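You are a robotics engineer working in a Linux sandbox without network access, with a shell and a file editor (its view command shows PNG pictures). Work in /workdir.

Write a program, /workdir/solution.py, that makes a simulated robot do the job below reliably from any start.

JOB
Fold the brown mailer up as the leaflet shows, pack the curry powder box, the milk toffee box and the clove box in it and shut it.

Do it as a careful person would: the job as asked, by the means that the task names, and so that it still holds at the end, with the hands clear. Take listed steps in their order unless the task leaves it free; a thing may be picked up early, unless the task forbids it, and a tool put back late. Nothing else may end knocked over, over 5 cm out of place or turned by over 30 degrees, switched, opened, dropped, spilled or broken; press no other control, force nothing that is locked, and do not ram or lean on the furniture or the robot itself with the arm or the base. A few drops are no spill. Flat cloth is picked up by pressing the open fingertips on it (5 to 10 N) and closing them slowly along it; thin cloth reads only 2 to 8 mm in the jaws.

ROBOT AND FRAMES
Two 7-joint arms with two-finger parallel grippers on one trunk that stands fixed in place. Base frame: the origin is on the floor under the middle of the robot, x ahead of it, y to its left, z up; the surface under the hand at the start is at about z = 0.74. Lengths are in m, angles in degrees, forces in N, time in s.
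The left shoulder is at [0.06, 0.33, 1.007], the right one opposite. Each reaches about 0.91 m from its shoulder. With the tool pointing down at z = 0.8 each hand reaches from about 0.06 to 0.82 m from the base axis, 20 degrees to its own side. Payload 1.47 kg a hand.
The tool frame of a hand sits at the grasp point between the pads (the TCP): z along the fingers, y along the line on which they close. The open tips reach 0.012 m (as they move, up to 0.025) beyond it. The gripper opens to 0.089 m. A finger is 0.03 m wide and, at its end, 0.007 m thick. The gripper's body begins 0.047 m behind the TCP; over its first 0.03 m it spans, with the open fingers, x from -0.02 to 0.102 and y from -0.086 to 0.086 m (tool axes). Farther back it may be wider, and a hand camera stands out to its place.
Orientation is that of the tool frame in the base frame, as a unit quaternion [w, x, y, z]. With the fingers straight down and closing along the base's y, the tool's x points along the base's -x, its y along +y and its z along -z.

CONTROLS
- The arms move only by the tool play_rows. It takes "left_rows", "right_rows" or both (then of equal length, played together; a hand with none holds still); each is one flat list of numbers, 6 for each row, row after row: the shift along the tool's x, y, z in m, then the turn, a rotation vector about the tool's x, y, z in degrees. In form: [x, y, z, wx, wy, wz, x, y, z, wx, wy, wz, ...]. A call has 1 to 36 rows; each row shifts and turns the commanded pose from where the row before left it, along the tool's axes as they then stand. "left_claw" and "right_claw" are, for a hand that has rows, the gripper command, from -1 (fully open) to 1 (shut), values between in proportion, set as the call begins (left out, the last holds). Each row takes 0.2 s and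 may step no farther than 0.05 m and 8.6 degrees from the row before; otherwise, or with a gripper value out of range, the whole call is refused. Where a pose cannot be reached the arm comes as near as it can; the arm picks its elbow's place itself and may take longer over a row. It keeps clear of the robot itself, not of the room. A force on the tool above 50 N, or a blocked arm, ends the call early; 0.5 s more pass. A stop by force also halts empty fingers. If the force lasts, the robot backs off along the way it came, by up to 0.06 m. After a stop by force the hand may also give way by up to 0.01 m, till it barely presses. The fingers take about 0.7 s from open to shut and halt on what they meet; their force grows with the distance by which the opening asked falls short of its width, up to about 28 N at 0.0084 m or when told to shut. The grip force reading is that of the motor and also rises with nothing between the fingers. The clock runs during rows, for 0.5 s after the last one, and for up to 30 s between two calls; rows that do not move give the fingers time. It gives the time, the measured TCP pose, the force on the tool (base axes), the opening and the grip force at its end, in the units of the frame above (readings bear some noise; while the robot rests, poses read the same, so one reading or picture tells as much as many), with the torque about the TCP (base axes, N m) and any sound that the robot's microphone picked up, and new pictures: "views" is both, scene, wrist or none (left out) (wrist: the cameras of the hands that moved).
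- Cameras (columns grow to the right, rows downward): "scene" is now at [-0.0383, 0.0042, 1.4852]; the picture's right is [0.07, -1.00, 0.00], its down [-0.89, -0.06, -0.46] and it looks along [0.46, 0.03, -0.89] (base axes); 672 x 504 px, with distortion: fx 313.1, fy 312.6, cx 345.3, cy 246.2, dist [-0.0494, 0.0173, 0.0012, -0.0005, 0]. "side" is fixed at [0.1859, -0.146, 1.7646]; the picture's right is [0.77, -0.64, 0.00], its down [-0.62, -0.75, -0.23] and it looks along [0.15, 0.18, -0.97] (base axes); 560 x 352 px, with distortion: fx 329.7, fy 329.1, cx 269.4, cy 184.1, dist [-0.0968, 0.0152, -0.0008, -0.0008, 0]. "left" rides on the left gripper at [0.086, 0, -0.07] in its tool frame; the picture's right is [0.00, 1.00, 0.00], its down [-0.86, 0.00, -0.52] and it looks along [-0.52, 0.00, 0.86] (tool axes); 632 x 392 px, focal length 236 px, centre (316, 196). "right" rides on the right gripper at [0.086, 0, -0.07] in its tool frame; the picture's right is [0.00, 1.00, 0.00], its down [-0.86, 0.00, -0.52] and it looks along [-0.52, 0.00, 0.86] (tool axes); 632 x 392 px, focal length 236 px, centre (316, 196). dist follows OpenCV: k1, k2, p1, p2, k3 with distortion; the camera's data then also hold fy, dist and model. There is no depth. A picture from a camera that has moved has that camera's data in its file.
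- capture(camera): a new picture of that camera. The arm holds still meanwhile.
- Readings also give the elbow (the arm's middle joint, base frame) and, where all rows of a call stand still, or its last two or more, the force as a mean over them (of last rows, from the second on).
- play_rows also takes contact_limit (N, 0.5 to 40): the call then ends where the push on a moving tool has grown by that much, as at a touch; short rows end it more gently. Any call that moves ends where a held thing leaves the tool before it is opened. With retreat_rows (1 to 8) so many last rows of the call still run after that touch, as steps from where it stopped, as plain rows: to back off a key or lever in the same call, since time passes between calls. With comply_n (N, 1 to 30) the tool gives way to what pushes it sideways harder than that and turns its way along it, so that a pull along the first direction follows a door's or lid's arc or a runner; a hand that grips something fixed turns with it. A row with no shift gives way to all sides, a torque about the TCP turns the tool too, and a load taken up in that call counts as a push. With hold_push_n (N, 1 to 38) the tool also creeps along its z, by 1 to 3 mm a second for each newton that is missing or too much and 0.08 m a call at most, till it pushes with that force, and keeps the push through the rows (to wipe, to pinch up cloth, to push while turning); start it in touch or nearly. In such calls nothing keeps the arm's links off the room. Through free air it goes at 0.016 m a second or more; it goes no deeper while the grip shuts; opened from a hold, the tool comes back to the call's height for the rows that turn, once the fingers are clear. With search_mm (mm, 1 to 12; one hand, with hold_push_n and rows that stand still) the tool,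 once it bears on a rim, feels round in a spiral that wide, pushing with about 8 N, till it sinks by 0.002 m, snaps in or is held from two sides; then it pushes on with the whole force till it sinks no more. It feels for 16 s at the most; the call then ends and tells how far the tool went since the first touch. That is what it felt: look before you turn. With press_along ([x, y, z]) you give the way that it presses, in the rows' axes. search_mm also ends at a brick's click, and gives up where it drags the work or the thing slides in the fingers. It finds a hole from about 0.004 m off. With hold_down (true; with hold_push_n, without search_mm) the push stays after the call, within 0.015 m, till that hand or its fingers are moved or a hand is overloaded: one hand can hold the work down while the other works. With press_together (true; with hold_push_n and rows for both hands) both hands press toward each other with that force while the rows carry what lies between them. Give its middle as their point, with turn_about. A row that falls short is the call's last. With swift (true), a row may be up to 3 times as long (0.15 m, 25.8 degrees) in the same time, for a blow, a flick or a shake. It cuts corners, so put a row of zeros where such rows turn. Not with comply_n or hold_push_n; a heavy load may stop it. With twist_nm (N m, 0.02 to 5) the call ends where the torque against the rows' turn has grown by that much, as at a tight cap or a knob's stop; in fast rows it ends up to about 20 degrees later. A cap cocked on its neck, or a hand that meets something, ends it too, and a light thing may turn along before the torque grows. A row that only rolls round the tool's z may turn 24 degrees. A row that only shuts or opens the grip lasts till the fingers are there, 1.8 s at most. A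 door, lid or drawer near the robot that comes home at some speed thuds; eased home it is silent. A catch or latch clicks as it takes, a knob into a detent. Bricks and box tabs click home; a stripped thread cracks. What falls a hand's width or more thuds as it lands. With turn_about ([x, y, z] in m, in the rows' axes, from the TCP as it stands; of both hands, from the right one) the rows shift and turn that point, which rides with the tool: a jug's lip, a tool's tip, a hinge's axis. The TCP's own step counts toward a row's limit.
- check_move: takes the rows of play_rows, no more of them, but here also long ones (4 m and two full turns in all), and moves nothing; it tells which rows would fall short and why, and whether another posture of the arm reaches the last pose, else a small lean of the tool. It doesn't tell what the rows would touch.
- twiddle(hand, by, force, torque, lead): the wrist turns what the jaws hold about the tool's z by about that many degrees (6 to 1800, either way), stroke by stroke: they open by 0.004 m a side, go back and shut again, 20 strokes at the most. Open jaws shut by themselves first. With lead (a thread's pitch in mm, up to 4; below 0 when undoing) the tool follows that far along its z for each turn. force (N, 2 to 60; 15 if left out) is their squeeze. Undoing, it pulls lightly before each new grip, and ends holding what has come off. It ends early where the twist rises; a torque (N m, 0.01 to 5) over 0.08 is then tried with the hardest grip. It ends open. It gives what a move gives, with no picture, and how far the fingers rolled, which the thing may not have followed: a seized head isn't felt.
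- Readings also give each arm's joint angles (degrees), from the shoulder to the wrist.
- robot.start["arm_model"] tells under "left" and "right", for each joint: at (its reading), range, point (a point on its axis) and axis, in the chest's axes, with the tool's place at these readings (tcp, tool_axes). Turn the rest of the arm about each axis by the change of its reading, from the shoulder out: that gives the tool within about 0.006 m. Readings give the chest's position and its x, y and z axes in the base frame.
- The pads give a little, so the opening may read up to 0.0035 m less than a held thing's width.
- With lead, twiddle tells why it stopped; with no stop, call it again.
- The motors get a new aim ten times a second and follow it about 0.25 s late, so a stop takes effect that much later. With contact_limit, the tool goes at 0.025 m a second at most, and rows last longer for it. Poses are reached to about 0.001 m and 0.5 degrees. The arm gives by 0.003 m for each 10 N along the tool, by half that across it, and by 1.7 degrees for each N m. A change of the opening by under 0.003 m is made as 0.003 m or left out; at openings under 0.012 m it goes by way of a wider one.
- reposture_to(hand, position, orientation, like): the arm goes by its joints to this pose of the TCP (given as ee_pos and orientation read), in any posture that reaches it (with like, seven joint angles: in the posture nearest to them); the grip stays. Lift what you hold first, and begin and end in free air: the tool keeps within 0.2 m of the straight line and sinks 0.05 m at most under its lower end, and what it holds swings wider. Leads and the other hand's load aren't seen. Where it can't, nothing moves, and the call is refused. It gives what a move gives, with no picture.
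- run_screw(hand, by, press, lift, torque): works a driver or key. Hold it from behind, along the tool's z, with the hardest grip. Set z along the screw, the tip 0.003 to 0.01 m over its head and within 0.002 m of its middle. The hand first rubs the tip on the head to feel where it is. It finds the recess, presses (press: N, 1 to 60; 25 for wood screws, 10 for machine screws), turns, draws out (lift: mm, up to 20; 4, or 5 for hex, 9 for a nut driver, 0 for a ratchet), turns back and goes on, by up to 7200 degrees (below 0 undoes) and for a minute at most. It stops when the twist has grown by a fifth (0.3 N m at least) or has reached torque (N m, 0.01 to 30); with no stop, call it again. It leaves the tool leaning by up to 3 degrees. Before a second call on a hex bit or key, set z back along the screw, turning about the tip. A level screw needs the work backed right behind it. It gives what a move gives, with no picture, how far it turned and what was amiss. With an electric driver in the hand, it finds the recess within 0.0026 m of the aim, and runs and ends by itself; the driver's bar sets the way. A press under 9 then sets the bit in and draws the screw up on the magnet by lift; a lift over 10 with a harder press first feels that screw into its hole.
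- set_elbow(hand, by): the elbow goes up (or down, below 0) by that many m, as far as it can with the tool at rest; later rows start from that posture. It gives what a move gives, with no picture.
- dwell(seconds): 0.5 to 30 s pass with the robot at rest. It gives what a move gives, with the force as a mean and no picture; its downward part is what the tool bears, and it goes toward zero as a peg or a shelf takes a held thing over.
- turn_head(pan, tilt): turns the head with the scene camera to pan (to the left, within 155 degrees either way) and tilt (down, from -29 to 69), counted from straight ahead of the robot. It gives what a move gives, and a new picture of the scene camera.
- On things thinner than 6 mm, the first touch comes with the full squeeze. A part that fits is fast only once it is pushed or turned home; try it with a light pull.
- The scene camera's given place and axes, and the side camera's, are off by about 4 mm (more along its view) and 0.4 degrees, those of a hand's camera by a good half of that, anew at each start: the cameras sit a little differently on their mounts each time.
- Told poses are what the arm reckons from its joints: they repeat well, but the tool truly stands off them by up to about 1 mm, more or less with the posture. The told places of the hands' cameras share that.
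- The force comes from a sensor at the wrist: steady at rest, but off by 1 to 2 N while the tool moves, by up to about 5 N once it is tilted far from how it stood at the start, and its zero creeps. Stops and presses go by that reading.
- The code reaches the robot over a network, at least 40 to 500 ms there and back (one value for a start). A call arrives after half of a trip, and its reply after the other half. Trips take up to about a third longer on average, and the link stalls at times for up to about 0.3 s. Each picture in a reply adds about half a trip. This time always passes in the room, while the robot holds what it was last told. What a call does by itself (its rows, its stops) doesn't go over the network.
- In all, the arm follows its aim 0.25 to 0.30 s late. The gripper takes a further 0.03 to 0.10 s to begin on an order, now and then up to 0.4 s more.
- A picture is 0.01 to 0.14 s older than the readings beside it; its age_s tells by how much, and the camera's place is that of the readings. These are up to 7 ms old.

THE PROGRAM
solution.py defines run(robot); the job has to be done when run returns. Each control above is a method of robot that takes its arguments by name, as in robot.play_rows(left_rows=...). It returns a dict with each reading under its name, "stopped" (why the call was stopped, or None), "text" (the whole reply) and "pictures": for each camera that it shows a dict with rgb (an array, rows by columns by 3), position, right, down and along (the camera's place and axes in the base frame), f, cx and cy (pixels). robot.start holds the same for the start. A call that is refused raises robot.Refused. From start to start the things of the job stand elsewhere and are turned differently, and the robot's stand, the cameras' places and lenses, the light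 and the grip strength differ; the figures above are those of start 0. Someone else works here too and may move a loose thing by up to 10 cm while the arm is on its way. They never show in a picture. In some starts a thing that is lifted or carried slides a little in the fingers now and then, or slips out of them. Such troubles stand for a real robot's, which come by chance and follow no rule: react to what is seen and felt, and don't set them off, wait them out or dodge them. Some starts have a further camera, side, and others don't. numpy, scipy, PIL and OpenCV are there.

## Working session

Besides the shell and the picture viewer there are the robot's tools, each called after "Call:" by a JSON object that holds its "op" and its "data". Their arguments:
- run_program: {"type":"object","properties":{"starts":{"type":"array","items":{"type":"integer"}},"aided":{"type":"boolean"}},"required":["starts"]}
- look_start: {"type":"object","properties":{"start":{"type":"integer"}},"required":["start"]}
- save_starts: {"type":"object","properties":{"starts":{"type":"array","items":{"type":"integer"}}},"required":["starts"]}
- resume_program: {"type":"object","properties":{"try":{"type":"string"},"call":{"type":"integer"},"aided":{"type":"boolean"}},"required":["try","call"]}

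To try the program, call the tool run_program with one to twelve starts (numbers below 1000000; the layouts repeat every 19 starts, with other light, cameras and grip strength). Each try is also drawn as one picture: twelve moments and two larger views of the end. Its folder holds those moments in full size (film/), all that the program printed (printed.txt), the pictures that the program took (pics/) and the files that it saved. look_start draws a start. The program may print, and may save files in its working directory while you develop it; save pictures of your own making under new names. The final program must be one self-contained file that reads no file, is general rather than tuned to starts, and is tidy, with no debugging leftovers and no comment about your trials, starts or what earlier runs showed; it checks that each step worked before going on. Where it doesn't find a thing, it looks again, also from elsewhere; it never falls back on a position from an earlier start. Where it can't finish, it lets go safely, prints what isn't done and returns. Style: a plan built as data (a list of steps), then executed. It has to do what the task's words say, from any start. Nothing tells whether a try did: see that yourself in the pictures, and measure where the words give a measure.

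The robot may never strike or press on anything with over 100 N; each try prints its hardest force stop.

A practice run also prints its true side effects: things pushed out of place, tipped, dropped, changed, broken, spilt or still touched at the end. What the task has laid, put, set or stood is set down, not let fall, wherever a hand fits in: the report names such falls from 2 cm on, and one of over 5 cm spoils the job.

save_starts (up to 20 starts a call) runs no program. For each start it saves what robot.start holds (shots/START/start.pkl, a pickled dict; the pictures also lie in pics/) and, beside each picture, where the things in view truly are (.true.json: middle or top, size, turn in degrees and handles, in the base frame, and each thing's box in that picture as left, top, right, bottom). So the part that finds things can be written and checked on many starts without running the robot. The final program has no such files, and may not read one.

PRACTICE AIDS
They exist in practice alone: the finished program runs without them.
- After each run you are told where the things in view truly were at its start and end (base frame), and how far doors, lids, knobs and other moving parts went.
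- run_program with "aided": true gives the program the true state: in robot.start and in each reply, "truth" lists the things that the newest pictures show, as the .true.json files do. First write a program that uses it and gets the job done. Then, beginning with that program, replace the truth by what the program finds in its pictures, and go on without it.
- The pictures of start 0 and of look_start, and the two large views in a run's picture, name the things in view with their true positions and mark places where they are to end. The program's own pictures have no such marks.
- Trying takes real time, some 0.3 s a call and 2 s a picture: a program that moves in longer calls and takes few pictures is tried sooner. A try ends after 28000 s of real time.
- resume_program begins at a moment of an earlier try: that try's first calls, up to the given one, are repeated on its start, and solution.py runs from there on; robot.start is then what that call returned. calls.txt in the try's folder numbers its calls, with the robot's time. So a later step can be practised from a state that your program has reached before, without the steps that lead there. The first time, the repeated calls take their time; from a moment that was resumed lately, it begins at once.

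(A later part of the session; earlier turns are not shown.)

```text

start 4: the program ran to its end; ended at 1237 s after 546 calls; force stops 0; side effects: none; picture: runs/059_start4/film.png
truly, at the start (base frame, m): brown mailer middle [0.438, 0.212, 0.741], turned -113.0 degrees; curry powder box middle [0.377, -0.115, 0.75], turned -113.0 degrees; brown mailer inside top [0.442, 0.21, 0.743], turned -113.0 degrees; milk toffee box middle [0.469, -0.125, 0.749], turned -71.0 degrees; clove box middle [0.556, -0.093, 0.749], turned 137.0 degrees; brown mailer front wall middle [0.358, 0.245, 0.741], turned to 0.0 degrees (shut 90.0, open 0.0); brown mailer back wall middle [0.518, 0.178, 0.741], turned to -0.0 degrees (shut 90.0, open 0.0); brown mailer right front ear middle [0.314, 0.136, 0.741], turned to -0.0 degrees (shut 90.0, open 0.0); brown mailer left front ear middle [0.404, 0.353, 0.741], turned to -0.0 degrees (shut 90.0, open 0.0); brown mailer right outer wall middle [0.389, 0.095, 0.741], turned to -0.0 degrees (shut 90.0, open 0.0); brown mailer left outer wall middle [0.487, 0.329, 0.741], turned to -0.0 degrees (shut 90.0, open 0.0); brown mailer right wall top middle [0.376, 0.064, 0.741], turned to 0.0 degrees (shut 90.0, open 0.0); brown mailer left wall top middle [0.5, 0.36, 0.741], turned to 0.0 degrees (shut 90.0, open 0.0); brown mailer right back ear middle [0.472, 0.07, 0.741], turned to 0.0 degrees (shut 90.0, open 0.0); brown mailer left back ear middle [0.562, 0.287, 0.741], turned to 0.0 degrees (shut 90.0, open 0.0); brown mailer right inner wall middle [0.363, 0.033, 0.741], turned to 0.0 degrees (shut 90.0, open 0.0)
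truly, at the end (base frame, m): brown mailer middle [0.386, 0.164, 0.741], turned -90.0 degrees; curry powder box middle [0.39, 0.22, 0.753], turned -1.0 degrees; brown mailer inside top [0.39, 0.164, 0.743], turned -90.0 degrees; milk toffee box middle [0.39, 0.106, 0.752], turned 3.0 degrees; clove box middle [0.387, 0.163, 0.752], turned -179.0 degrees; brown mailer right wall top middle [0.386, 0.071, 0.803], turned to 81.6 degrees (shut 90.0, open 0.0); brown mailer left wall top middle [0.385, 0.257, 0.803], turned to 87.1 degrees (shut 90.0, open 0.0); brown mailer right lid wing middle [0.387, 0.079, 0.778], turned to 89.4 degrees (shut 90.0, open 0.0); brown mailer left lid wing middle [0.386, 0.249, 0.778], turned to 89.0 degrees (shut 90.0, open 0.0); brown mailer right outer wall middle [0.386, 0.068, 0.772], turned to 89.6 degrees (shut 90.0, open 0.0); brown mailer left outer wall middle [0.385, 0.26, 0.772], turned to 89.6 degrees (shut 90.0, open 0.0); brown mailer right inner wall middle [0.386, 0.075, 0.774], turned to 97.7 degrees (shut 90.0, open 0.0); brown mailer left inner wall middle [0.385, 0.253, 0.773], turned to 92.2 degrees (shut 90.0, open 0.0); brown mailer right front ear middle [0.354, 0.071, 0.771], turned to 89.5 degrees (shut 90.0, open 0.0); brown mailer left front ear middle [0.354, 0.256, 0.771], turned to 89.5 degrees (shut 90.0, open 0.0); brown mailer left back ear middle [0.416, 0.256, 0.77], turned to 89.5 degrees (shut 90.0, open 0.0)
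truly, parts that move: brown mailer front wall turns from 90 (shut) to 0 (open) degrees: 0 at the start, 0 to 141.2 on the way, 89.2 at the end; brown mailer back wall turns from 90 (shut) to 0 (open) degrees: -0 at the start, -0.1 to 146.5 on the way, 91.2 at the end; brown mailer right front ear turns from 90 (shut) to 0 (open) degrees: -0 at the start, -13.1 to 136.9 on the way, 89.5 at the end; brown mailer left front ear turns from 90 (shut) to 0 (open) degrees: -0 at the start, -13.1 to 136.9 on the way, 89.5 at the end; brown mailer right outer wall turns from 90 (shut) to 0 (open) degrees: -0 at the start, -2.5 to 90.4 on the way, 89.6 at the end; brown mailer left outer wall turns from 90 (shut) to 0 (open) degrees: -0 at the start, -0 to 90.4 on the way, 89.6 at the end; brown mailer right wall top turns from 90 (shut) to 0 (open) degrees: 0 at the start, -1.1 to 98.4 on the way, 81.6 at the end; brown mailer left wall top turns from 90 (shut) to 0 (open) degrees: 0 at the start, 0 to 99.2 on the way, 87.1 at the end

start 6: the program ran to its end; ended at 1494 s after 677 calls; force stops 0; side effects: none; picture: runs/059_start6/film.png
truly, at the start (base frame, m): brown mailer middle [0.373, 0.201, 0.741], turned -100.0 degrees; curry powder box middle [0.313, -0.089, 0.75], turned 121.0 degrees; brown mailer inside top [0.377, 0.2, 0.743], turned -100.0 degrees; milk toffee box middle [0.53, -0.024, 0.749], turned -25.0 degrees; clove box middle [0.469, -0.117, 0.749], turned -96.0 degrees; brown mailer left back ear middle [0.477, 0.302, 0.741], turned to 0.0 degrees (shut 90.0, open 0.0); brown mailer left outer wall middle [0.394, 0.326, 0.741], turned to -0.0 degrees (shut 90.0, open 0.0); brown mailer back wall middle [0.459, 0.186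, 0.741], turned to -0.0 degrees (shut 90.0, open 0.0); brown mailer left wall top middle [0.4, 0.359, 0.741], turned to 0.0 degrees (shut 90.0, open 0.0); brown mailer left lid wing middle [0.562, 0.277, 0.741], turned to 0.0 degrees (shut 90.0, open 0.0); brown mailer left inner wall middle [0.406, 0.392, 0.741], turned to 0.0 degrees (shut 90.0, open 0.0); brown mailer lid middle [0.543, 0.171, 0.741], turned to -0.0 degrees (shut 90.0, open 0.0); press spindle middle [0.495, 0.505, 0.789], turned 0.0 degrees; brown mailer left front ear middle [0.309, 0.331, 0.741], turned to -0.0 degrees (shut 90.0, open 0.0); brown mailer front wall middle [0.287, 0.216, 0.741], turned to 0.0 degrees (shut 90.0, open 0.0); spindle holder middle [0.495, 0.505, 0.766], turned -90.0 degrees
truly, at the end (base frame, m): brown mailer middle [0.463, 0.138, 0.741], turned -123.0 degrees; curry powder box middle [0.497, 0.189, 0.753], turned 149.0 degrees; brown mailer inside top [0.467, 0.135, 0.743], turned -123.0 degrees; milk toffee box middle [0.432, 0.085, 0.752], turned -30.0 degrees; clove box middle [0.465, 0.138, 0.752], turned -31.0 degrees; brown mailer left lid wing middle [0.506, 0.21, 0.816], turned to 92.2 degrees (shut 90.0, open 0.0); brown mailer right lid wing middle [0.415, 0.068, 0.816], turned to 88.9 degrees (shut 90.0, open 0.0); brown mailer tuck flap middle [0.412, 0.17, 0.859], turned to 49.8 degrees (shut 90.0, open 0.0); brown mailer left wall top middle [0.513, 0.216, 0.803], turned to 84.2 degrees (shut 90.0, open 0.0); brown mailer right wall top middle [0.414, 0.059, 0.803], turned to 83.6 degrees (shut 90.0, open 0.0); brown mailer lid middle [0.472, 0.132, 0.834], turned to 53.7 degrees (shut 90.0, open 0.0); brown mailer left outer wall middle [0.515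, 0.219, 0.772], turned to 89.6 degrees (shut 90.0, open 0.0); brown mailer right outer wall middle [0.412, 0.057, 0.772], turned to 89.6 degrees (shut 90.0, open 0.0); brown mailer left inner wall middle [0.511, 0.213, 0.773], turned to 95.1 degrees (shut 90.0, open 0.0); brown mailer right inner wall middle [0.416, 0.063, 0.773], turned to 95.7 degrees (shut 90.0, open 0.0); brown mailer left front ear middle [0.487, 0.232, 0.77], turned to 89.5 degrees (shut 90.0, open 0.0)
truly, parts that move: brown mailer left back ear turns from 90 (shut) to 0 (open) degrees: 0 at the start, -24.1 to 134.7 on the way, 89.5 at the end; brown mailer left outer wall turns from 90 (shut) to 0 (open) degrees: -0 at the start, -0 to 90.4 on the way, 89.6 at the end; brown mailer back wall turns from 90 (shut) to 0 (open) degrees: -0 at the start, -0.1 to 146.8 on the way, 91.2 at the end; brown mailer left wall top turns from 90 (shut) to 0 (open) degrees: 0 at the start, 0 to 99.2 on the way, 84.2 at the end; brown mailer left lid wing turns from 90 (shut) to 0 (open) degrees: 0 at the start, 0 to 157.2 on the way, 92.2 at the end; brown mailer left inner wall turns from 90 (shut) to 0 (open) degrees: 0 at the start, 0 to 111.3 on the way, 95.1 at the end; brown mailer lid turns from 90 (shut) to 0 (open) degrees: -0 at the start, -1.4 to 86.7 on the way, 53.7 at the end; brown mailer left front ear turns from 90 (shut) to 0 (open) degrees: -0 at the start, -13.8 to 139.1 on the way, 89.5 at the end

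start 8: the program ran to its end; ended at 1361 s after 622 calls; force stops 0; side effects: none; picture: runs/059_start8/film.png
truly, at the start (base frame, m): brown mailer middle [0.331, 0.185, 0.741], turned -84.0 degrees; curry powder box middle [0.589, -0.056, 0.75], turned -118.0 degrees; brown mailer inside top [0.335, 0.186, 0.743], turned -84.0 degrees; milk toffee box middle [0.369, -0.068, 0.749], turned -158.0 degrees; clove box middle [0.468, -0.082, 0.749], turned 108.0 degrees; brown mailer back wall middle [0.418, 0.194, 0.741], turned to -0.0 degrees (shut 90.0, open 0.0); brown mailer lid middle [0.503, 0.202, 0.741], turned to -0.0 degrees (shut 90.0, open 0.0); brown mailer left back ear middle [0.405, 0.311, 0.741], turned to 0.0 degrees (shut 90.0, open 0.0); brown mailer left lid wing middle [0.493, 0.309, 0.741], turned to 0.0 degrees (shut 90.0, open 0.0); brown mailer left outer wall middle [0.319, 0.311, 0.741], turned to -0.0 degrees (shut 90.0, open 0.0); brown mailer tuck flap middle [0.584, 0.21, 0.741], turned to -0.0 degrees (shut 90.0, open 0.0); brown mailer left wall top middle [0.316, 0.345, 0.741], turned to 0.0 degrees (shut 90.0, open 0.0); brown mailer right back ear middle [0.428, 0.077, 0.741], turned to 0.0 degrees (shut 90.0, open 0.0); brown mailer right lid wing middle [0.514, 0.096, 0.741], turned to 0.0 degrees (shut 90.0, open 0.0); brown mailer left inner wall middle [0.312, 0.378, 0.741], turned to 0.0 degrees (shut 90.0, open 0.0); brown mailer front wall middle [0.245, 0.177, 0.741], turned to -0.0 degrees (shut 90.0, open 0.0)
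truly, at the end (base frame, m): brown mailer middle [0.403, 0.189, 0.741], turned -82.0 degrees; curry powder box middle [0.4, 0.243, 0.753], turned 7.0 degrees; brown mailer inside top [0.407, 0.189, 0.743], turned -82.0 degrees; milk toffee box middle [0.415, 0.13, 0.752], turned 12.0 degrees; clove box middle [0.405, 0.187, 0.752], turned 8.0 degrees; brown mailer right wall top middle [0.416, 0.097, 0.803], turned to 83.4 degrees (shut 90.0, open 0.0); brown mailer left wall top middle [0.39, 0.28, 0.803], turned to 85.2 degrees (shut 90.0, open 0.0); brown mailer right lid wing middle [0.415, 0.105, 0.778], turned to 89.0 degrees (shut 90.0, open 0.0); brown mailer left lid wing middle [0.392, 0.273, 0.778], turned to 89.0 degrees (shut 90.0, open 0.0); brown mailer right outer wall middle [0.416, 0.094, 0.772], turned to 89.6 degrees (shut 90.0, open 0.0); brown mailer left outer wall middle [0.39, 0.284, 0.772], turned to 89.6 degrees (shut 90.0, open 0.0); brown mailer right inner wall middle [0.415, 0.101, 0.773], turned to 95.8 degrees (shut 90.0, open 0.0); brown mailer left inner wall middle [0.391, 0.277, 0.773], turned to 94.1 degrees (shut 90.0, open 0.0); brown mailer right front ear middle [0.384, 0.093, 0.771], turned to 89.5 degrees (shut 90.0, open 0.0); brown mailer left front ear middle [0.358, 0.276, 0.771], turned to 89.5 degrees (shut 90.0, open 0.0); brown mailer left back ear middle [0.421, 0.285, 0.77], turned to 89.5 degrees (shut 90.0, open 0.0)
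truly, parts that move: brown mailer back wall turns from 90 (shut) to 0 (open) degrees: -0 at the start, -0 to 146.4 on the way, 91.2 at the end; brown mailer lid turns from 90 (shut) to 0 (open) degrees: -0 at the start, -1.2 to 91.2 on the way, 91.2 at the end; brown mailer left back ear turns from 90 (shut) to 0 (open) degrees: 0 at the start, -22.9 to 133.5 on the way, 89.5 at the end; brown mailer left lid wing turns from 90 (shut) to 0 (open) degrees: 0 at the start, 0 to 152 on the way, 89 at the end; brown mailer left outer wall turns from 90 (shut) to 0 (open) degrees: -0 at the start, -0 to 90.4 on the way, 89.6 at the end; brown mailer tuck flap turns from 90 (shut) to 0 (open) degrees: -0 at the start, -0 to 109.7 on the way, 88.4 at the end; brown mailer left wall top turns from 90 (shut) to 0 (open) degrees: 0 at the start, 0 to 99 on the way, 85.2 at the end; brown mailer right back ear turns from 90 (shut) to 0 (open) degrees: 0 at the start, -22.9 to 135.7 on the way, 89.5 at the end

start 9: the program ran to its end; ended at 1261 s after 570 calls; force stops 0; side effects: none; picture: runs/059_start9/film.png
truly, at the start (base frame, m): brown mailer middle [0.337, 0.163, 0.741], turned -98.0 degrees; curry powder box middle [0.524, -0.062, 0.75], turned 18.0 degrees; brown mailer inside top [0.341, 0.162, 0.743], turned -98.0 degrees; milk toffee box middle [0.406, -0.136, 0.749], turned 9.0 degrees; clove box middle [0.547, -0.166, 0.749], turned -154.0 degrees; brown mailer back wall middle [0.423, 0.151, 0.741], turned to -0.0 degrees (shut 90.0, open 0.0); brown mailer left back ear middle [0.438, 0.267, 0.741], turned to 0.0 degrees (shut 90.0, open 0.0); brown mailer lid middle [0.508, 0.139, 0.741], turned to -0.0 degrees (shut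 90.0, open 0.0); brown mailer left lid wing middle [0.523, 0.245, 0.741], turned to 0.0 degrees (shut 90.0, open 0.0); brown mailer left outer wall middle [0.354, 0.288, 0.741], turned to -0.0 degrees (shut 90.0, open 0.0); brown mailer right inner wall middle [0.311, -0.029, 0.741], turned to 0.0 degrees (shut 90.0, open 0.0); brown mailer right back ear middle [0.406, 0.035, 0.741], turned to 0.0 degrees (shut 90.0, open 0.0); brown mailer right lid wing middle [0.494, 0.033, 0.741], turned to 0.0 degrees (shut 90.0, open 0.0); cup lid middle [0.485, -0.322, 0.746], turned 90.0 degrees; brown mailer right wall top middle [0.315, 0.004, 0.741], turned to 0.0 degrees (shut 90.0, open 0.0); brown mailer left wall top middle [0.358, 0.321, 0.741], turned to 0.0 degrees (shut 90.0, open 0.0)
truly, at the end (base frame, m): brown mailer middle [0.398, 0.143, 0.741], turned -78.0 degrees; curry powder box middle [0.389, 0.199, 0.753], turned 10.0 degrees; brown mailer inside top [0.402, 0.144, 0.743], turned -78.0 degrees; milk toffee box middle [0.408, 0.088, 0.752], turned 13.0 degrees; clove box middle [0.396, 0.144, 0.752], turned 12.0 degrees; brown mailer right wall top middle [0.417, 0.052, 0.803], turned to 84.3 degrees (shut 90.0, open 0.0); brown mailer left wall top middle [0.379, 0.234, 0.803], turned to 87.2 degrees (shut 90.0, open 0.0); brown mailer right lid wing middle [0.416, 0.061, 0.778], turned to 90.2 degrees (shut 90.0, open 0.0); brown mailer left lid wing middle [0.381, 0.226, 0.778], turned to 89.0 degrees (shut 90.0, open 0.0); brown mailer right outer wall middle [0.417, 0.049, 0.772], turned to 89.6 degrees (shut 90.0, open 0.0); brown mailer left outer wall middle [0.378, 0.237, 0.772], turned to 89.6 degrees (shut 90.0, open 0.0); brown mailer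 right inner wall middle [0.416, 0.056, 0.773], turned to 95.0 degrees (shut 90.0, open 0.0); brown mailer left inner wall middle [0.38, 0.23, 0.773], turned to 92.1 degrees (shut 90.0, open 0.0); brown mailer right front ear middle [0.386, 0.046, 0.771], turned to 89.5 degrees (shut 90.0, open 0.0); brown mailer left front ear middle [0.348, 0.227, 0.771], turned to 89.5 degrees (shut 90.0, open 0.0); brown mailer left back ear middle [0.409, 0.24, 0.77], turned to 89.5 degrees (shut 90.0, open 0.0)
truly, parts that move: brown mailer back wall turns from 90 (shut) to 0 (open) degrees: -0 at the start, -0 to 145.9 on the way, 91.2 at the end; brown mailer left back ear turns from 90 (shut) to 0 (open) degrees: 0 at the start, -21.6 to 128.7 on the way, 89.5 at the end; brown mailer lid turns from 90 (shut) to 0 (open) degrees: -0 at the start, -1.1 to 91.2 on the way, 91.2 at the end; brown mailer left lid wing turns from 90 (shut) to 0 (open) degrees: 0 at the start, 0 to 151.2 on the way, 89 at the end; brown mailer left outer wall turns from 90 (shut) to 0 (open) degrees: -0 at the start, -0 to 90.5 on the way, 89.6 at the end; brown mailer right inner wall turns from 90 (shut) to 0 (open) degrees: 0 at the start, 0 to 99.8 on the way, 95 at the end; brown mailer right back ear turns from 90 (shut) to 0 (open) degrees: 0 at the start, -21.6 to 130.3 on the way, 89.5 at the end; brown mailer right lid wing turns from 90 (shut) to 0 (open) degrees: 0 at the start, 0 to 153.7 on the way, 90.2 at the end

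start 12: the program ran to its end; ended at 1188 s after 546 calls; force stops 0; side effects: none; picture: runs/059_start12/film.png
truly, at the start (base frame, m): brown mailer middle [0.327, 0.093, 0.741], turned -85.0 degrees; curry powder box middle [0.603, -0.201, 0.75], turned 54.0 degrees; brown mailer inside top [0.331, 0.093, 0.743], turned -85.0 degrees; milk toffee box middle [0.497, -0.158, 0.749], turned 41.0 degrees; clove box middle [0.366, -0.199, 0.749], turned 42.0 degrees; brown mailer back wall middle [0.414, 0.101, 0.741], turned to -0.0 degrees (shut 90.0, open 0.0); brown mailer lid middle [0.499, 0.109, 0.741], turned to -0.0 degrees (shut 90.0, open 0.0); brown mailer left lid wing middle [0.49, 0.215, 0.741], turned to 0.0 degrees (shut 90.0, open 0.0); brown mailer left back ear middle [0.402, 0.218, 0.741], turned to 0.0 degrees (shut 90.0, open 0.0); brown mailer tuck flap middle [0.58, 0.117, 0.741], turned to -0.0 degrees (shut 90.0, open 0.0); brown mailer right lid wing middle [0.51, 0.002, 0.741], turned to 0.0 degrees (shut 90.0, open 0.0); brown mailer right back ear middle [0.424, -0.016, 0.741], turned to 0.0 degrees (shut 90.0, open 0.0); brown mailer left outer wall middle [0.315, 0.219, 0.741], turned to -0.0 degrees (shut 90.0, open 0.0); cup lid middle [0.535, -0.372, 0.746], turned 90.0 degrees; brown mailer left wall top middle [0.312, 0.252, 0.741], turned to 0.0 degrees (shut 90.0, open 0.0); brown mailer right outer wall middle [0.339, -0.033, 0.741], turned to -0.0 degrees (shut 90.0, open 0.0)
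truly, at the end (base frame, m): brown mailer middle [0.373, 0.113, 0.741], turned -86.0 degrees; curry powder box middle [0.372, 0.17, 0.753], turned -176.0 degrees; brown mailer inside top [0.377, 0.114, 0.743], turned -86.0 degrees; milk toffee box middle [0.377, 0.054, 0.752], turned -175.0 degrees; clove box middle [0.374, 0.112, 0.752], turned -176.0 degrees; brown mailer right wall top middle [0.379, 0.021, 0.803], turned to 82.9 degrees (shut 90.0, open 0.0); brown mailer left wall top middle [0.367, 0.206, 0.803], turned to 87.1 degrees (shut 90.0, open 0.0); brown mailer right lid wing middle [0.379, 0.029, 0.778], turned to 89.9 degrees (shut 90.0, open 0.0); brown mailer left lid wing middle [0.368, 0.197, 0.778], turned to 91.1 degrees (shut 90.0, open 0.0); brown mailer right outer wall middle [0.379, 0.018, 0.772], turned to 89.6 degrees (shut 90.0, open 0.0); brown mailer left outer wall middle [0.367, 0.209, 0.772], turned to 89.6 degrees (shut 90.0, open 0.0); brown mailer right inner wall middle [0.379, 0.025, 0.773], turned to 96.4 degrees (shut 90.0, open 0.0); brown mailer left inner wall middle [0.367, 0.202, 0.773], turned to 92.3 degrees (shut 90.0, open 0.0); brown mailer right front ear middle [0.347, 0.019, 0.771], turned to 89.5 degrees (shut 90.0, open 0.0); brown mailer left front ear middle [0.335, 0.204, 0.771], turned to 89.5 degrees (shut 90.0, open 0.0); brown mailer left back ear middle [0.398, 0.208, 0.77], turned to 89.5 degrees (shut 90.0, open 0.0)
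truly, parts that move: brown mailer back wall turns from 90 (shut) to 0 (open) degrees: -0 at the start, -0 to 145.8 on the way, 91.2 at the end; brown mailer lid turns from 90 (shut) to 0 (open) degrees: -0 at the start, -1.2 to 91.2 on the way, 91.2 at the end; brown mailer left lid wing turns from 90 (shut) to 0 (open) degrees: 0 at the start, 0 to 155.4 on the way, 91.1 at the end; brown mailer left back ear turns from 90 (shut) to 0 (open) degrees: 0 at the start, -21.3 to 135.1 on the way, 89.5 at the end; brown mailer tuck flap turns from 90 (shut) to 0 (open) degrees: -0 at the start, -0.7 to 108.7 on the way, 88.4 at the end; brown mailer right lid wing turns from 90 (shut) to 0 (open) degrees: 0 at the start, 0 to 153.8 on the way, 89.9 at the end; brown mailer right back ear turns from 90 (shut) to 0 (open) degrees: 0 at the start, -21.3 to 137.2 on the way, 89.5 at the end; brown mailer left outer wall turns from 90 (shut) to 0 (open) degrees: -0 at the start, -0 to 90.4 on the way, 89.6 at the end

start 13: the program ran to its end; ended at 1196 s after 556 calls; force stops 0; side effects: none; picture: runs/059_start13/film.png
truly, at the start (base frame, m): brown mailer middle [0.424, 0.164, 0.741], turned -80.0 degrees; curry powder box middle [0.578, -0.007, 0.75], turned 5.0 degrees; brown mailer inside top [0.428, 0.165, 0.743], turned -80.0 degrees; milk toffee box middle [0.361, -0.134, 0.749], turned 53.0 degrees; clove box middle [0.615, -0.179, 0.749], turned 134.0 degrees; brown mailer left outer wall middle [0.402, 0.288, 0.741], turned to -0.0 degrees (shut 90.0, open 0.0); brown mailer left front ear middle [0.319, 0.264, 0.741], turned to -0.0 degrees (shut 90.0, open 0.0); brown mailer front wall middle [0.339, 0.148, 0.741],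 turned to 0.0 degrees (shut 90.0, open 0.0); brown mailer left wall top middle [0.395, 0.322, 0.741], turned to 0.0 degrees (shut 90.0, open 0.0); brown mailer left back ear middle [0.487, 0.295, 0.741], turned to 0.0 degrees (shut 90.0, open 0.0); brown mailer back wall middle [0.51, 0.18, 0.741], turned to -0.0 degrees (shut 90.0, open 0.0); brown mailer left inner wall middle [0.389, 0.354, 0.741], turned to 0.0 degrees (shut 90.0, open 0.0); brown mailer right inner wall middle [0.459, -0.027, 0.741], turned to 0.0 degrees (shut 90.0, open 0.0); brown mailer right wall top middle [0.453, 0.006, 0.741], turned to 0.0 degrees (shut 90.0, open 0.0); brown mailer right outer wall middle [0.447, 0.04, 0.741], turned to -0.0 degrees (shut 90.0, open 0.0); brown mailer left lid wing middle [0.575, 0.3, 0.741], turned to 0.0 degrees (shut 90.0, open 0.0)
truly, at the end (base frame, m): brown mailer middle [0.387, 0.164, 0.741], turned -90.0 degrees; curry powder box middle [0.392, 0.22, 0.753], turned -1.0 degrees; brown mailer inside top [0.391, 0.164, 0.743], turned -90.0 degrees; milk toffee box middle [0.389, 0.105, 0.752], turned -179.0 degrees; clove box middle [0.387, 0.164, 0.752], turned -180.0 degrees; brown mailer left wall top middle [0.387, 0.257, 0.803], turned to 85.9 degrees (shut 90.0, open 0.0); brown mailer right wall top middle [0.388, 0.072, 0.803], turned to 82.4 degrees (shut 90.0, open 0.0); brown mailer left lid wing middle [0.387, 0.249, 0.778], turned to 90.8 degrees (shut 90.0, open 0.0); brown mailer right lid wing middle [0.388, 0.079, 0.778], turned to 89.0 degrees (shut 90.0, open 0.0); brown mailer left outer wall middle [0.387, 0.26, 0.772], turned to 89.6 degrees (shut 90.0, open 0.0); brown mailer left inner wall middle [0.387, 0.253,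 0.773], turned to 93.4 degrees (shut 90.0, open 0.0); brown mailer right outer wall middle [0.388, 0.068, 0.772], turned to 89.6 degrees (shut 90.0, open 0.0); brown mailer right inner wall middle [0.388, 0.075, 0.773], turned to 96.9 degrees (shut 90.0, open 0.0); brown mailer left front ear middle [0.355, 0.257, 0.771], turned to 89.5 degrees (shut 90.0, open 0.0); brown mailer right front ear middle [0.356, 0.072, 0.771], turned to 89.5 degrees (shut 90.0, open 0.0); brown mailer left back ear middle [0.418, 0.257, 0.77], turned to 89.5 degrees (shut 90.0, open 0.0)
truly, parts that move: brown mailer left outer wall turns from 90 (shut) to 0 (open) degrees: -0 at the start, -0 to 90.4 on the way, 89.6 at the end; brown mailer left front ear turns from 90 (shut) to 0 (open) degrees: -0 at the start, -15.7 to 135.6 on the way, 89.5 at the end; brown mailer front wall turns from 90 (shut) to 0 (open) degrees: 0 at the start, 0 to 142.1 on the way, 89.2 at the end; brown mailer left wall top turns from 90 (shut) to 0 (open) degrees: 0 at the start, 0 to 98.9 on the way, 85.9 at the end; brown mailer left back ear turns from 90 (shut) to 0 (open) degrees: 0 at the start, -23.3 to 133.3 on the way, 89.5 at the end; brown mailer back wall turns from 90 (shut) to 0 (open) degrees: -0 at the start, -0 to 146.6 on the way, 91.2 at the end; brown mailer left inner wall turns from 90 (shut) to 0 (open) degrees: 0 at the start, 0 to 109.8 on the way, 93.4 at the end; brown mailer right inner wall turns from 90 (shut) to 0 (open) degrees: 0 at the start, 0 to 109 on the way, 96.9 at the end

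start 15: the program ran to its end; ended at 1425 s after 618 calls; force stops 0; side effects: none; picture: runs/059_start15/film.png
truly, at the start (base frame, m): brown mailer middle [0.377, 0.09, 0.741], turned -70.0 degrees; curry powder box middle [0.277, -0.199, 0.75], turned -104.0 degrees; brown mailer inside top [0.381, 0.092, 0.743], turned -70.0 degrees; milk toffee box middle [0.361, -0.233, 0.749], turned -93.0 degrees; clove box middle [0.497, -0.236, 0.749], turned 50.0 degrees; brown mailer right inner wall middle [0.442, -0.092, 0.741], turned to 0.0 degrees (shut 90.0, open 0.0); brown mailer back wall middle [0.459, 0.12, 0.741], turned to -0.0 degrees (shut 90.0, open 0.0); brown mailer front wall middle [0.295, 0.061, 0.741], turned to 0.0 degrees (shut 90.0, open 0.0); brown mailer left outer wall middle [0.335, 0.21, 0.741], turned to -0.0 degrees (shut 90.0, open 0.0); brown mailer right wall top middle [0.431, -0.061, 0.741], turned to 0.0 degrees (shut 90.0, open 0.0); brown mailer left back ear middle [0.419, 0.23, 0.741], turned to 0.0 degrees (shut 90.0, open 0.0); brown mailer left front ear middle [0.257, 0.172, 0.741], turned to -0.0 degrees (shut 90.0, open 0.0); brown mailer right outer wall middle [0.419, -0.029, 0.741], turned to -0.0 degrees (shut 90.0, open 0.0); brown mailer left wall top middle [0.324, 0.242, 0.741], turned to 0.0 degrees (shut 90.0, open 0.0); brown mailer right front ear middle [0.336, -0.049, 0.741], turned to -0.0 degrees (shut 90.0, open 0.0); brown mailer right back ear middle [0.497, 0.008, 0.741], turned to 0.0 degrees (shut 90.0, open 0.0)
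truly, at the end (base frame, m): brown mailer middle [0.36, 0.075, 0.741], turned -86.0 degrees; curry powder box middle [0.359, 0.13, 0.753], turned 3.0 degrees; brown mailer inside top [0.364, 0.075, 0.743], turned -86.0 degrees; milk toffee box middle [0.366, 0.016, 0.752], turned 9.0 degrees; clove box middle [0.358, 0.073, 0.752], turned -176.0 degrees; brown mailer right wall top middle [0.367, -0.018, 0.803], turned to 87.9 degrees (shut 90.0, open 0.0); brown mailer left wall top middle [0.354, 0.167, 0.803], turned to 84.7 degrees (shut 90.0, open 0.0); brown mailer right lid wing middle [0.367, -0.01, 0.778], turned to 89.0 degrees (shut 90.0, open 0.0); brown mailer left lid wing middle [0.355, 0.158, 0.778], turned to 91.8 degrees (shut 90.0, open 0.0); brown mailer right outer wall middle [0.367, -0.021, 0.772], turned to 89.5 degrees (shut 90.0, open 0.0); brown mailer right inner wall middle [0.367, -0.014, 0.773], turned to 91.4 degrees (shut 90.0, open 0.0); brown mailer right front ear middle [0.335, -0.02, 0.771], turned to 89.5 degrees (shut 90.0, open 0.0); brown mailer left outer wall middle [0.354, 0.171, 0.772], turned to 89.6 degrees (shut 90.0, open 0.0); brown mailer left inner wall middle [0.354, 0.163, 0.773], turned to 94.6 degrees (shut 90.0, open 0.0); brown mailer left front ear middle [0.322, 0.165, 0.771], turned to 89.5 degrees (shut 90.0, open 0.0); brown mailer right back ear middle [0.398, -0.015, 0.77], turned to 89.5 degrees (shut 90.0, open 0.0)
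truly, parts that move: brown mailer right inner wall turns from 90 (shut) to 0 (open) degrees: 0 at the start, 0 to 108.8 on the way, 91.4 at the end; brown mailer back wall turns from 90 (shut) to 0 (open) degrees: -0 at the start, -0 to 145.9 on the way, 91.2 at the end; brown mailer front wall turns from 90 (shut) to 0 (open) degrees: 0 at the start, 0 to 144.5 on the way, 89.2 at the end; brown mailer left outer wall turns from 90 (shut) to 0 (open) degrees: -0 at the start, -0 to 90.4 on the way, 89.6 at the end; brown mailer right wall top turns from 90 (shut) to 0 (open) degrees: 0 at the start, -1.1 to 98.6 on the way, 87.9 at the end; brown mailer left back ear turns from 90 (shut) to 0 (open) degrees: 0 at the start, -21.7 to 131.8 on the way, 89.5 at the end; brown mailer left front ear turns from 90 (shut) to 0 (open) degrees: -0 at the start, -22.5 to 139.7 on the way, 89.5 at the end; brown mailer right outer wall turns from 90 (shut) to 0 (open) degrees: -0 at the start, -1.8 to 90.4 on the way, 89.5 at the end

start 17: the program ran to its end; ended at 1125 s after 563 calls; force stops 0; side effects: none; picture: runs/059_start17/film.png
truly, at the start (base frame, m): brown mailer middle [0.432, 0.142, 0.741], turned -71.0 degrees; curry powder box middle [0.397, -0.117, 0.75], turned -73.0 degrees; brown mailer inside top [0.436, 0.143, 0.743], turned -71.0 degrees; milk toffee box middle [0.516, -0.129, 0.749], turned -123.0 degrees; clove box middle [0.647, -0.103, 0.749], turned 175.0 degrees; cup lid middle [0.667, -0.3, 0.746], turned 90.0 degrees; cup lid middle [0.585, -0.322, 0.746], turned 90.0 degrees; cup lid middle [0.581, -0.404, 0.746], turned 90.0 degrees; brown mailer right inner wall middle [0.496, -0.041, 0.741], turned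 to 0.0 degrees (shut 90.0, open 0.0); brown mailer right wall top middle [0.485, -0.01, 0.741], turned to 0.0 degrees (shut 90.0, open 0.0); brown mailer left outer wall middle [0.391, 0.261, 0.741], turned to -0.0 degrees (shut 90.0, open 0.0); brown mailer left wall top middle [0.38, 0.293, 0.741], turned to 0.0 degrees (shut 90.0, open 0.0); brown mailer right outer wall middle [0.474, 0.022, 0.741], turned to -0.0 degrees (shut 90.0, open 0.0); brown mailer left back ear middle [0.475, 0.281, 0.741], turned to 0.0 degrees (shut 90.0, open 0.0); brown mailer left front ear middle [0.313, 0.225, 0.741], turned to -0.0 degrees (shut 90.0, open 0.0); box cover middle [0.75, -0.452, 0.767], turned 90.0 degrees
truly, at the end (base frame, m): brown mailer middle [0.389, 0.159, 0.741], turned -90.0 degrees; curry powder box middle [0.395, 0.216, 0.753], turned -1.0 degrees; brown mailer inside top [0.393, 0.159, 0.743], turned -90.0 degrees; milk toffee box middle [0.392, 0.102, 0.752], turned 4.0 degrees; clove box middle [0.39, 0.159, 0.752], turned 180.0 degrees; brown mailer right wall top middle [0.389, 0.066, 0.803], turned to 85.3 degrees (shut 90.0, open 0.0); brown mailer left wall top middle [0.39, 0.252, 0.803], turned to 89.1 degrees (shut 90.0, open 0.0); brown mailer right lid wing middle [0.39, 0.074, 0.778], turned to 89.9 degrees (shut 90.0, open 0.0); brown mailer left lid wing middle [0.391, 0.243, 0.778], turned to 89.7 degrees (shut 90.0, open 0.0); brown mailer right outer wall middle [0.389, 0.063, 0.772], turned to 89.6 degrees (shut 90.0, open 0.0); brown mailer left outer wall middle [0.39, 0.255, 0.772], turned to 89.5 degrees (shut 90.0, open 0.0); brown mailer right inner wall middle [0.389, 0.07, 0.773], turned to 94.0 degrees (shut 90.0, open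 0.0); brown mailer right front ear middle [0.357, 0.066, 0.771], turned to 89.5 degrees (shut 90.0, open 0.0); brown mailer left inner wall middle [0.39, 0.248, 0.773], turned to 90.2 degrees (shut 90.0, open 0.0); brown mailer left front ear middle [0.358, 0.252, 0.771], turned to 89.5 degrees (shut 90.0, open 0.0); brown mailer right back ear middle [0.42, 0.066, 0.77], turned to 89.5 degrees (shut 90.0, open 0.0)
truly, parts that move: brown mailer right inner wall turns from 90 (shut) to 0 (open) degrees: 0 at the start, 0 to 109 on the way, 94 at the end; brown mailer right wall top turns from 90 (shut) to 0 (open) degrees: 0 at the start, -1.1 to 98.8 on the way, 85.3 at the end; brown mailer left outer wall turns from 90 (shut) to 0 (open) degrees: -0 at the start, -0 to 90.4 on the way, 89.5 at the end; brown mailer left wall top turns from 90 (shut) to 0 (open) degrees: 0 at the start, 0 to 99.1 on the way, 89.1 at the end; brown mailer right outer wall turns from 90 (shut) to 0 (open) degrees: -0 at the start, -2.5 to 90.4 on the way, 89.6 at the end; brown mailer left back ear turns from 90 (shut) to 0 (open) degrees: 0 at the start, -23.6 to 132.5 on the way, 89.5 at the end; brown mailer left front ear turns from 90 (shut) to 0 (open) degrees: -0 at the start, -14.9 to 139.7 on the way, 89.5 at the end; brown mailer left inner wall turns from 90 (shut) to 0 (open) degrees: 0 at the start, 0 to 110.8 on the way, 90.2 at the end

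start 18: the program ran to its end; ended at 1318 s after 706 calls; force stops 0; side effects: none; picture: runs/059_start18/film.png
truly, at the start (base frame, m): brown mailer middle [0.381, 0.183, 0.741], turned -96.0 degrees; curry powder box middle [0.543, -0.032, 0.75], turned 82.0 degrees; brown mailer inside top [0.385, 0.183, 0.743], turned -96.0 degrees; milk toffee box middle [0.314, -0.115, 0.749], turned 70.0 degrees; clove box middle [0.432, -0.071, 0.749], turned 10.0 degrees; cup lid middle [0.485, -0.272, 0.746], turned 90.0 degrees; brown mailer right inner wall middle [0.362, -0.009, 0.741], turned to 0.0 degrees (shut 90.0, open 0.0); cup lid middle [0.567, -0.25, 0.746], turned 90.0 degrees; brown mailer right wall top middle [0.365, 0.024, 0.741], turned to 0.0 degrees (shut 90.0, open 0.0); brown mailer right back ear middle [0.455, 0.058, 0.741], turned to 0.0 degrees (shut 90.0, open 0.0); brown mailer right outer wall middle [0.368, 0.057, 0.741], turned to -0.0 degrees (shut 90.0, open 0.0); brown mailer right lid wing middle [0.543, 0.06, 0.741], turned to 0.0 degrees (shut 90.0, open 0.0); cup lid middle [0.481, -0.354, 0.746], turned 90.0 degrees; brown mailer left outer wall middle [0.393, 0.309, 0.741], turned to -0.0 degrees (shut 90.0, open 0.0); brown mailer left wall top middle [0.396, 0.343, 0.741], turned to 0.0 degrees (shut 90.0, open 0.0); brown mailer left back ear middle [0.477, 0.292, 0.741], turned to 0.0 degrees (shut 90.0, open 0.0)
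truly, at the end (base frame, m): brown mailer middle [0.399, 0.227, 0.741], turned -108.0 degrees; curry powder box middle [0.417, 0.281, 0.753], turned 162.0 degrees; brown mailer inside top [0.402, 0.226, 0.743], turned -108.0 degrees; milk toffee box middle [0.379, 0.168, 0.752], turned 164.0 degrees; clove box middle [0.396, 0.226, 0.752], turned -17.0 degrees; brown mailer tuck flap middle [0.341, 0.245, 0.859], turned to 49.3 degrees (shut 90.0, open 0.0); brown mailer right lid wing middle [0.37, 0.147, 0.816], turned to 88.9 degrees (shut 90.0, open 0.0); brown mailer left lid wing middle [0.421, 0.308, 0.816], turned to 90.3 degrees (shut 90.0, open 0.0); brown mailer right wall top middle [0.37, 0.139, 0.803], turned to 82.5 degrees (shut 90.0, open 0.0); brown mailer left wall top middle [0.427, 0.315, 0.803], turned to 88.8 degrees (shut 90.0, open 0.0); brown mailer lid middle [0.408, 0.224, 0.834], turned to 53.8 degrees (shut 90.0, open 0.0); brown mailer left outer wall middle [0.428, 0.318, 0.772], turned to 89.6 degrees (shut 90.0, open 0.0); brown mailer right outer wall middle [0.369, 0.135, 0.772], turned to 89.6 degrees (shut 90.0, open 0.0); brown mailer right inner wall middle [0.372, 0.142, 0.773], turned to 96.8 degrees (shut 90.0, open 0.0); brown mailer right front ear middle [0.341, 0.148, 0.77], turned to 89.5 degrees (shut 90.0, open 0.0); brown mailer left inner wall middle [0.426, 0.312, 0.773], turned to 90.5 degrees (shut 90.0, open 0.0)
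truly, parts that move: brown mailer right inner wall turns from 90 (shut) to 0 (open) degrees: 0 at the start, 0 to 108.5 on the way, 96.8 at the end; brown mailer right wall top turns from 90 (shut) to 0 (open) degrees: 0 at the start, -1.1 to 99.3 on the way, 82.5 at the end; brown mailer right back ear turns from 90 (shut) to 0 (open) degrees: 0 at the start, -24.2 to 134.1 on the way, 89.5 at the end; brown mailer right outer wall turns from 90 (shut) to 0 (open) degrees: -0 at the start, -2.2 to 90.4 on the way, 89.6 at the end; brown mailer right lid wing turns from 90 (shut) to 0 (open) degrees: 0 at the start, -0.1 to 155.3 on the way, 88.9 at the end; brown mailer left outer wall turns from 90 (shut) to 0 (open) degrees: -0 at the start, -0 to 90.4 on the way, 89.6 at the end; brown mailer left wall top turns from 90 (shut) to 0 (open) degrees: 0 at the start, 0 to 98.2 on the way, 88.8 at the end; brown mailer left back ear turns from 90 (shut) to 0 (open) degrees: 0 at the start, -24.2 to 132.9 on the way, 89.5 at the end
```

```bash
cd /workdir; for s in 0 2 3 4 6 8 9 12 13 15 17 18; do echo "--- $s"; grep -h "^== [A-Z]\|^!!" runs/059_start$s/log.txt | sed 's/the force on the tool changed by as much as was asked.*@/TOUCH @/' | cut -c1-135 | head -8; done
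```

```text
--- 0
!! making room to shut the lid: the left fingers shut to 0 mm, not on what they should @ 589 make_room:1021 grip_side_wall:1165 grasp:1
!! making room to shut the lid: stopped in row 4 (left hand): TOUCH @ 633 make_room:1021 grip_side_wall:1164 go:459 play:585
== GAVE UP lI=91 lW=91 lO=90 lTop=88 Lid=54 rFE=90 rI=94 rW=91 rO=90 rTop=85 T=49
--- 2
!! fold and lock the left wall: the right hand did not get where it was sent @ 224 fold_left_wall:1242 hold_front_wall:1150 go:459 play
!! fold and lock the left wall: the right hand did not get where it was sent @ 245 fold_left_wall:1242 hold_front_wall:1150 go:459 play
!! pack the curry powder box: the right fingers shut to 0 mm, not on what they should @ 417 pack:1350 pick_up:1342 grasp:1050
!! checking after: shut the lid: the mailer does not look as it should @ 649 lid_shut:1575 look:827
!! checking after: shut the lid: the mailer does not look as it should @ 661 lid_shut:1575 look:827
!! making room to shut the lid: the left fingers shut to 0 mm, not on what they should @ 678 make_room:1021 grip_side_wall:1165 grasp:1
!! checking after: shut the lid: the mailer does not look as it should @ 722 lid_shut:1575 look:827
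!! checking after: shut the lid: the mailer does not look as it should @ 734 lid_shut:1575 look:827
--- 3
!! checking after: shut the lid: the mailer does not look as it should @ 596 lid_shut:1575 look:827
!! checking after: shut the lid: the mailer does not look as it should @ 608 lid_shut:1575 look:827
!! making room to shut the lid: the left fingers shut to 0 mm, not on what they should @ 652 make_room:1021 grip_side_wall:1165 grasp:1
== GAVE UP lFE=90 lI=95 lW=89 lO=90 lTop=85 Lid=54 rFE=90 rW=90 rO=90 rTop=85 T=50
--- 4
== END lBE=90 lFE=90 lI=92 lW=89 lO=90 lTop=87 rFE=90 rI=98 rW=89 rO=90 rTop=82
--- 6
!! checking after: shut the lid: the mailer does not look as it should @ 563 lid_shut:1575 look:827
!! checking after: shut the lid: the mailer does not look as it should @ 575 lid_shut:1575 look:827
!! making room to shut the lid: the left fingers shut to 0 mm, not on what they should @ 595 make_room:1021 grip_side_wall:1165 grasp:1
!! making room to shut the lid: the left fingers shut to 0 mm, not on what they should @ 642 make_room:1021 grip_side_wall:1165 grasp:1
== GAVE UP lFE=90 lI=95 lW=92 lO=90 lTop=84 Lid=54 rI=96 rW=89 rO=90 rTop=84 T=50
--- 8
== END lBE=90 lFE=90 lI=94 lW=89 lO=90 lTop=85 rFE=90 rI=96 rW=89 rO=90 rTop=83
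--- 9
== END lBE=90 lFE=90 lI=92 lW=89 lO=90 lTop=87 rFE=90 rI=95 rW=90 rO=90 rTop=84
--- 12
== END lBE=90 lFE=90 lI=92 lW=91 lO=90 lTop=87 rFE=90 rI=96 rW=90 rO=90 rTop=83
--- 13
== END lBE=90 lFE=90 lI=93 lW=91 lO=90 lTop=86 rFE=90 rI=97 rW=89 rO=90 rTop=82
--- 15
== END lFE=90 lI=95 lW=92 lO=90 lTop=85 rBE=90 rFE=90 rI=91 rW=89 rO=90 rTop=88
--- 17
== END lFE=90 lI=90 lW=90 lO=90 lTop=89 rBE=90 rFE=90 rI=94 rW=90 rO=90 rTop=85
--- 18
!! checking after: shut the lid: the mailer does not look as it should @ 576 lid_shut:1575 look:827
!! checking after: shut the lid: the mailer does not look as it should @ 588 lid_shut:1575 look:827
!! making room to shut the lid: the mailer does not look as it should @ 600 make_room:1012 look:827
!! checking after: shut the lid: the mailer does not look as it should @ 640 lid_shut:1575 look:827
!! checking after: shut the lid: the mailer does not look as it should @ 652 lid_shut:1575 look:827
!! checking after: shut the lid: the mailer does not look as it should @ 692 lid_shut:1575 look:827
!! checking after: shut the lid: the mailer does not look as it should @ 704 lid_shut:1575 look:827
== GAVE UP lI=90 lW=90 lO=90 lTop=89 Lid=54 rFE=90 rI=97 rW=89 rO=90 rTop=82 T=49
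```

```bash
cd /workdir && for s in 0 18 4; do echo "--- $s"; awk '/^== 13/{p=1} p' runs/059_start$s/log.txt | cut -c1-175 | sed 's/B=.*Lid/Lid/; s/l[BFIOT][A-Za-z]*=[0-9]* //g; s/r[BFIOT][A-Za-z]*=[0-9]* //g' | grep -v "perch\|stand_aside" | head -22; done
```

```text
--- 0
== 13 shut the lid n 550 t 1160
   >> 553 r [381.  108.5   8.3] err [2.  0.6 0.3] sup 0.93 [0.2 0.3 0.2] F=90 lW=91 rW=91 T=61
   PLACE [381.  108.5   8.3] -> None crowding [0.] [0.] depth [183.3]
   >> 555 r [381.  108.5   8.3] err [2.  0.5 0.3] sup 0.95 [0.2 0.3 0.2] B=89 F=90 lW=91 rW=91 T=61
556 shut_lid r[52.6 -25.4 245.6] F[-0.9 -0.2 -0.6] g43.6  
557 shut_lid r[57.7 -25.3 196. ] F[-1. -0.1 -0.4]  
558 shut_lid r[42.7 -25.2 167.6] F[-1.7 -0.8 3.2]  
559 shut_lid r[11. -25.1 153.5] F[-0.9 0.6 3.2] g33.7  
560 shut_lid r[-8.5 -25.1 129.8] F[-2.4 0.1 3.3] g39.3  
561 shut_lid r[-19.5 -24.5 105.5] F[-2.9 0.1 4.2] g45.5  
562 shut_lid r[-25.7 -24.6 89.2] F[-0.4 -3.1 15.9] g47.9 ERR[2 1 7 0 0 0] J[-1 19 62 129 -56 41 3]  
563 shut_lid r[-29.1 -26.3 84.1] F[-0.6 0.5 1.7] HELD 
564 shut_lid r[-29.7 -25.2 88.2] F[-1. -0.5 1.6]  
565 shut_lid r[-32.5 -24.7 71.5] F[-0.5 -0.9 4.1]  
566 shut_lid r[-30.6 -23.9 64. ] F[1.2 -2. 10.5]  
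567 shut_lid r[-30.7 -23.8 63.7] F[0.9 -2.5 12.3]  
568 shut_lid r[-33.9 -23.9 67.1] F[-2. -0.4 1.9] HELD 
569 shut_lid r[-30.4 -24.2 77.8] F[-1.7 -0.3 1.2]  
570 shut_lid r[-30.5 -24.7 197.5] F[-1.1 -0.2 -0.5]  
   >> 577 l [365.6 105.1   8. ] err [-18.4  -3.1   0.2] sup 0.61 [0.4 0.4 0.3] F=91 lW=91 Lid=54 rW=91 T=50
   >> 579 r [370.9 105.8   8. ] err [-13.1  -2.2   0.1] sup 0.66 [0.4 0.4 0.2] lW=91 Lid=54 rW=91 T=50
   GAUGE {'lid': 52, 'flap': 75, 'left wing': 90, 'right wing': 90} lW=91 Lid=54 rW=91 T=50
--- 18
== 13 shut the lid n 525 t 1057
   >> 528 r [414.6 223.1 -16.8] err [ 2.6 -1.  -0.5] sup 0.96 [0.2 0.3 0.2] F=90 lW=90 Lid=3 rW=91 T=61
   PLACE [414.6 223.1 -16.8] -> [406.6 223.1 -16. ] crowding [0.] [48.2] depth [209.]
   >> 532 l [413.  223.6 -16.5] err [ 0.9 -0.2 -0.3] sup 0.85 [0.2 0.4 0.2] Lid=3 T=61
533 grip_side_wall l[-30.5 91.8 79.2] F[-0.9 0.7 -1.3] g30.1  
534 grip_side_wall l[-29.9 92. 29.2] F[-0.8 0.4 -1.3]  
535 grasp l[-29.8 92.2 29.1] F[-0.7 0.4 -1.2] g9.6  
536 make_room l[-36.2 90.3 29.3] F[-0.5 0.6 -0.9]  
537 make_room l[-29.5 92.9 29.5] F[-0.6 0.4 -1.2] g31.6  
538 make_room l[-30.3 91.6 140.2] F[-0.8 0.6 -1.3]  
   >> 541 l [407.4 223.2 -15.7] err [ 0.9 -0.2  0.1] sup 0.86 [0.2 0.3 0.2] Lid=3 T=61
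   >> 545 r [409.3 222.8 -15.9] err [ 2.5 -0.5 -0.1] sup 0.96 [0.3 0.3 0.2] Lid=3 rW=91 T=61
546 shut_lid r[50.4 -25.2 242.8] F[0.3 -0.6 -0.2] g43.7  
547 shut_lid r[53.9 -25.2 194.4] F[0.3 -0.8 -0.4]  
548 shut_lid r[43.3 -24.9 171.3] F[-0.7 -0.6 3. ]  
549 shut_lid r[11.4 -24.7 152.6] F[-0.2 -1.3 4.3] g34.4  
550 shut_lid r[-8.5 -23.9 129.7] F[-1.8 -1.1 4.2] g40.3  
551 shut_lid r[-18.3 -24.7 104.3] F[-0.9 0.6 3.1] g45.3  
552 shut_lid r[-26.8 -24.6 79.8] F[-1. -0.3 1.9] g44.3 HELD 
553 shut_lid r[-28.1 -25. 82.6] F[-1. 0.1 1.3] g44.0  
554 shut_lid r[-28.9 -25.4 88.1] F[0.9 -0.8 1.4]  
555 shut_lid r[-32.3 -24.6 72.2] F[0.7 -1.7 4.5]  
--- 4
== 13 shut the lid n 517 t 1175
   >> 520 r [390.7 165.1   0.4] err [ 1.6  0.2 -0.4] sup 0.94 [0.2 0.3 0.2] F=90 lW=88 rW=89 T=62
   PLACE [390.7 165.1   0.4] -> None crowding [0.] [0.] depth [95.1]
   >> 522 r [390.7 164.8   0.4] err [ 1.5  0.1 -0.3] sup 0.98 [0.2 0.3 0.2] B=89 F=90 lW=88 rW=89 T=62
523 shut_lid r[52.5 -24.9 246.4] F[0.5 -0.3 0.2] g43.7  
524 shut_lid r[58.2 -25. 197. ] F[0.3 -0.1 0.6]  
525 shut_lid r[44. -24.6 169. ] F[-0.4 -0.7 3.6]  
526 shut_lid r[11.4 -24.6 153.7] F[0.2 0. 3.6] g33.9  
527 shut_lid r[-7.6 -24.4 132.4] F[-0.4 -0.1 5.6] g40.3  
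528 shut_lid r[-19.3 -24.2 107.1] F[-1. 1.4 4.2] g45.5  
529 shut_lid r[-27.4 -24.9 83.4] F[-0.2 0.9 2.4] g44.8  
530 shut_lid r[-27.9 -25.2 84.4] F[1.4 0.5 3. ] HELD 
531 shut_lid r[-28.8 -25.3 88.6] F[0.4 -0.6 3.2]  
532 shut_lid r[-33.8 -25. 70.3] F[-0.2 -0.5 3.1]  
533 shut_lid r[-30.4 -23.8 56.7] F[2.6 -1.5 8.9]  
534 shut_lid r[-30.6 -23.7 56.7] F[3.2 -2.3 12.8]  
535 shut_lid r[-34.1 -24.3 59.2] F[-0.2 0.2 3. ] HELD 
536 shut_lid r[-30.1 -24. 70.1] F[0.2 -0.2 0.5]  
537 shut_lid r[-31. -24.2 190.7] F[0.4 -0. 0.4]  
   >> 544 l [387.4 164.    0.2] err [1.7 0.  0.1] sup 0.97 [0.3 0.4 0.2] Lid=91 rW=89 T=88
   >> 546 r [386.7 163.8   0.1] err [ 1.  -0.2 -0.1] sup 0.98 [0.3 0.4 0.2] lW=89 rW=89 rTop=82
   GAUGE {'lid': 90, 'flap': 90, 'left wing': 90, 'right wing': 90} lW=89 rW=89 rTop=82
```

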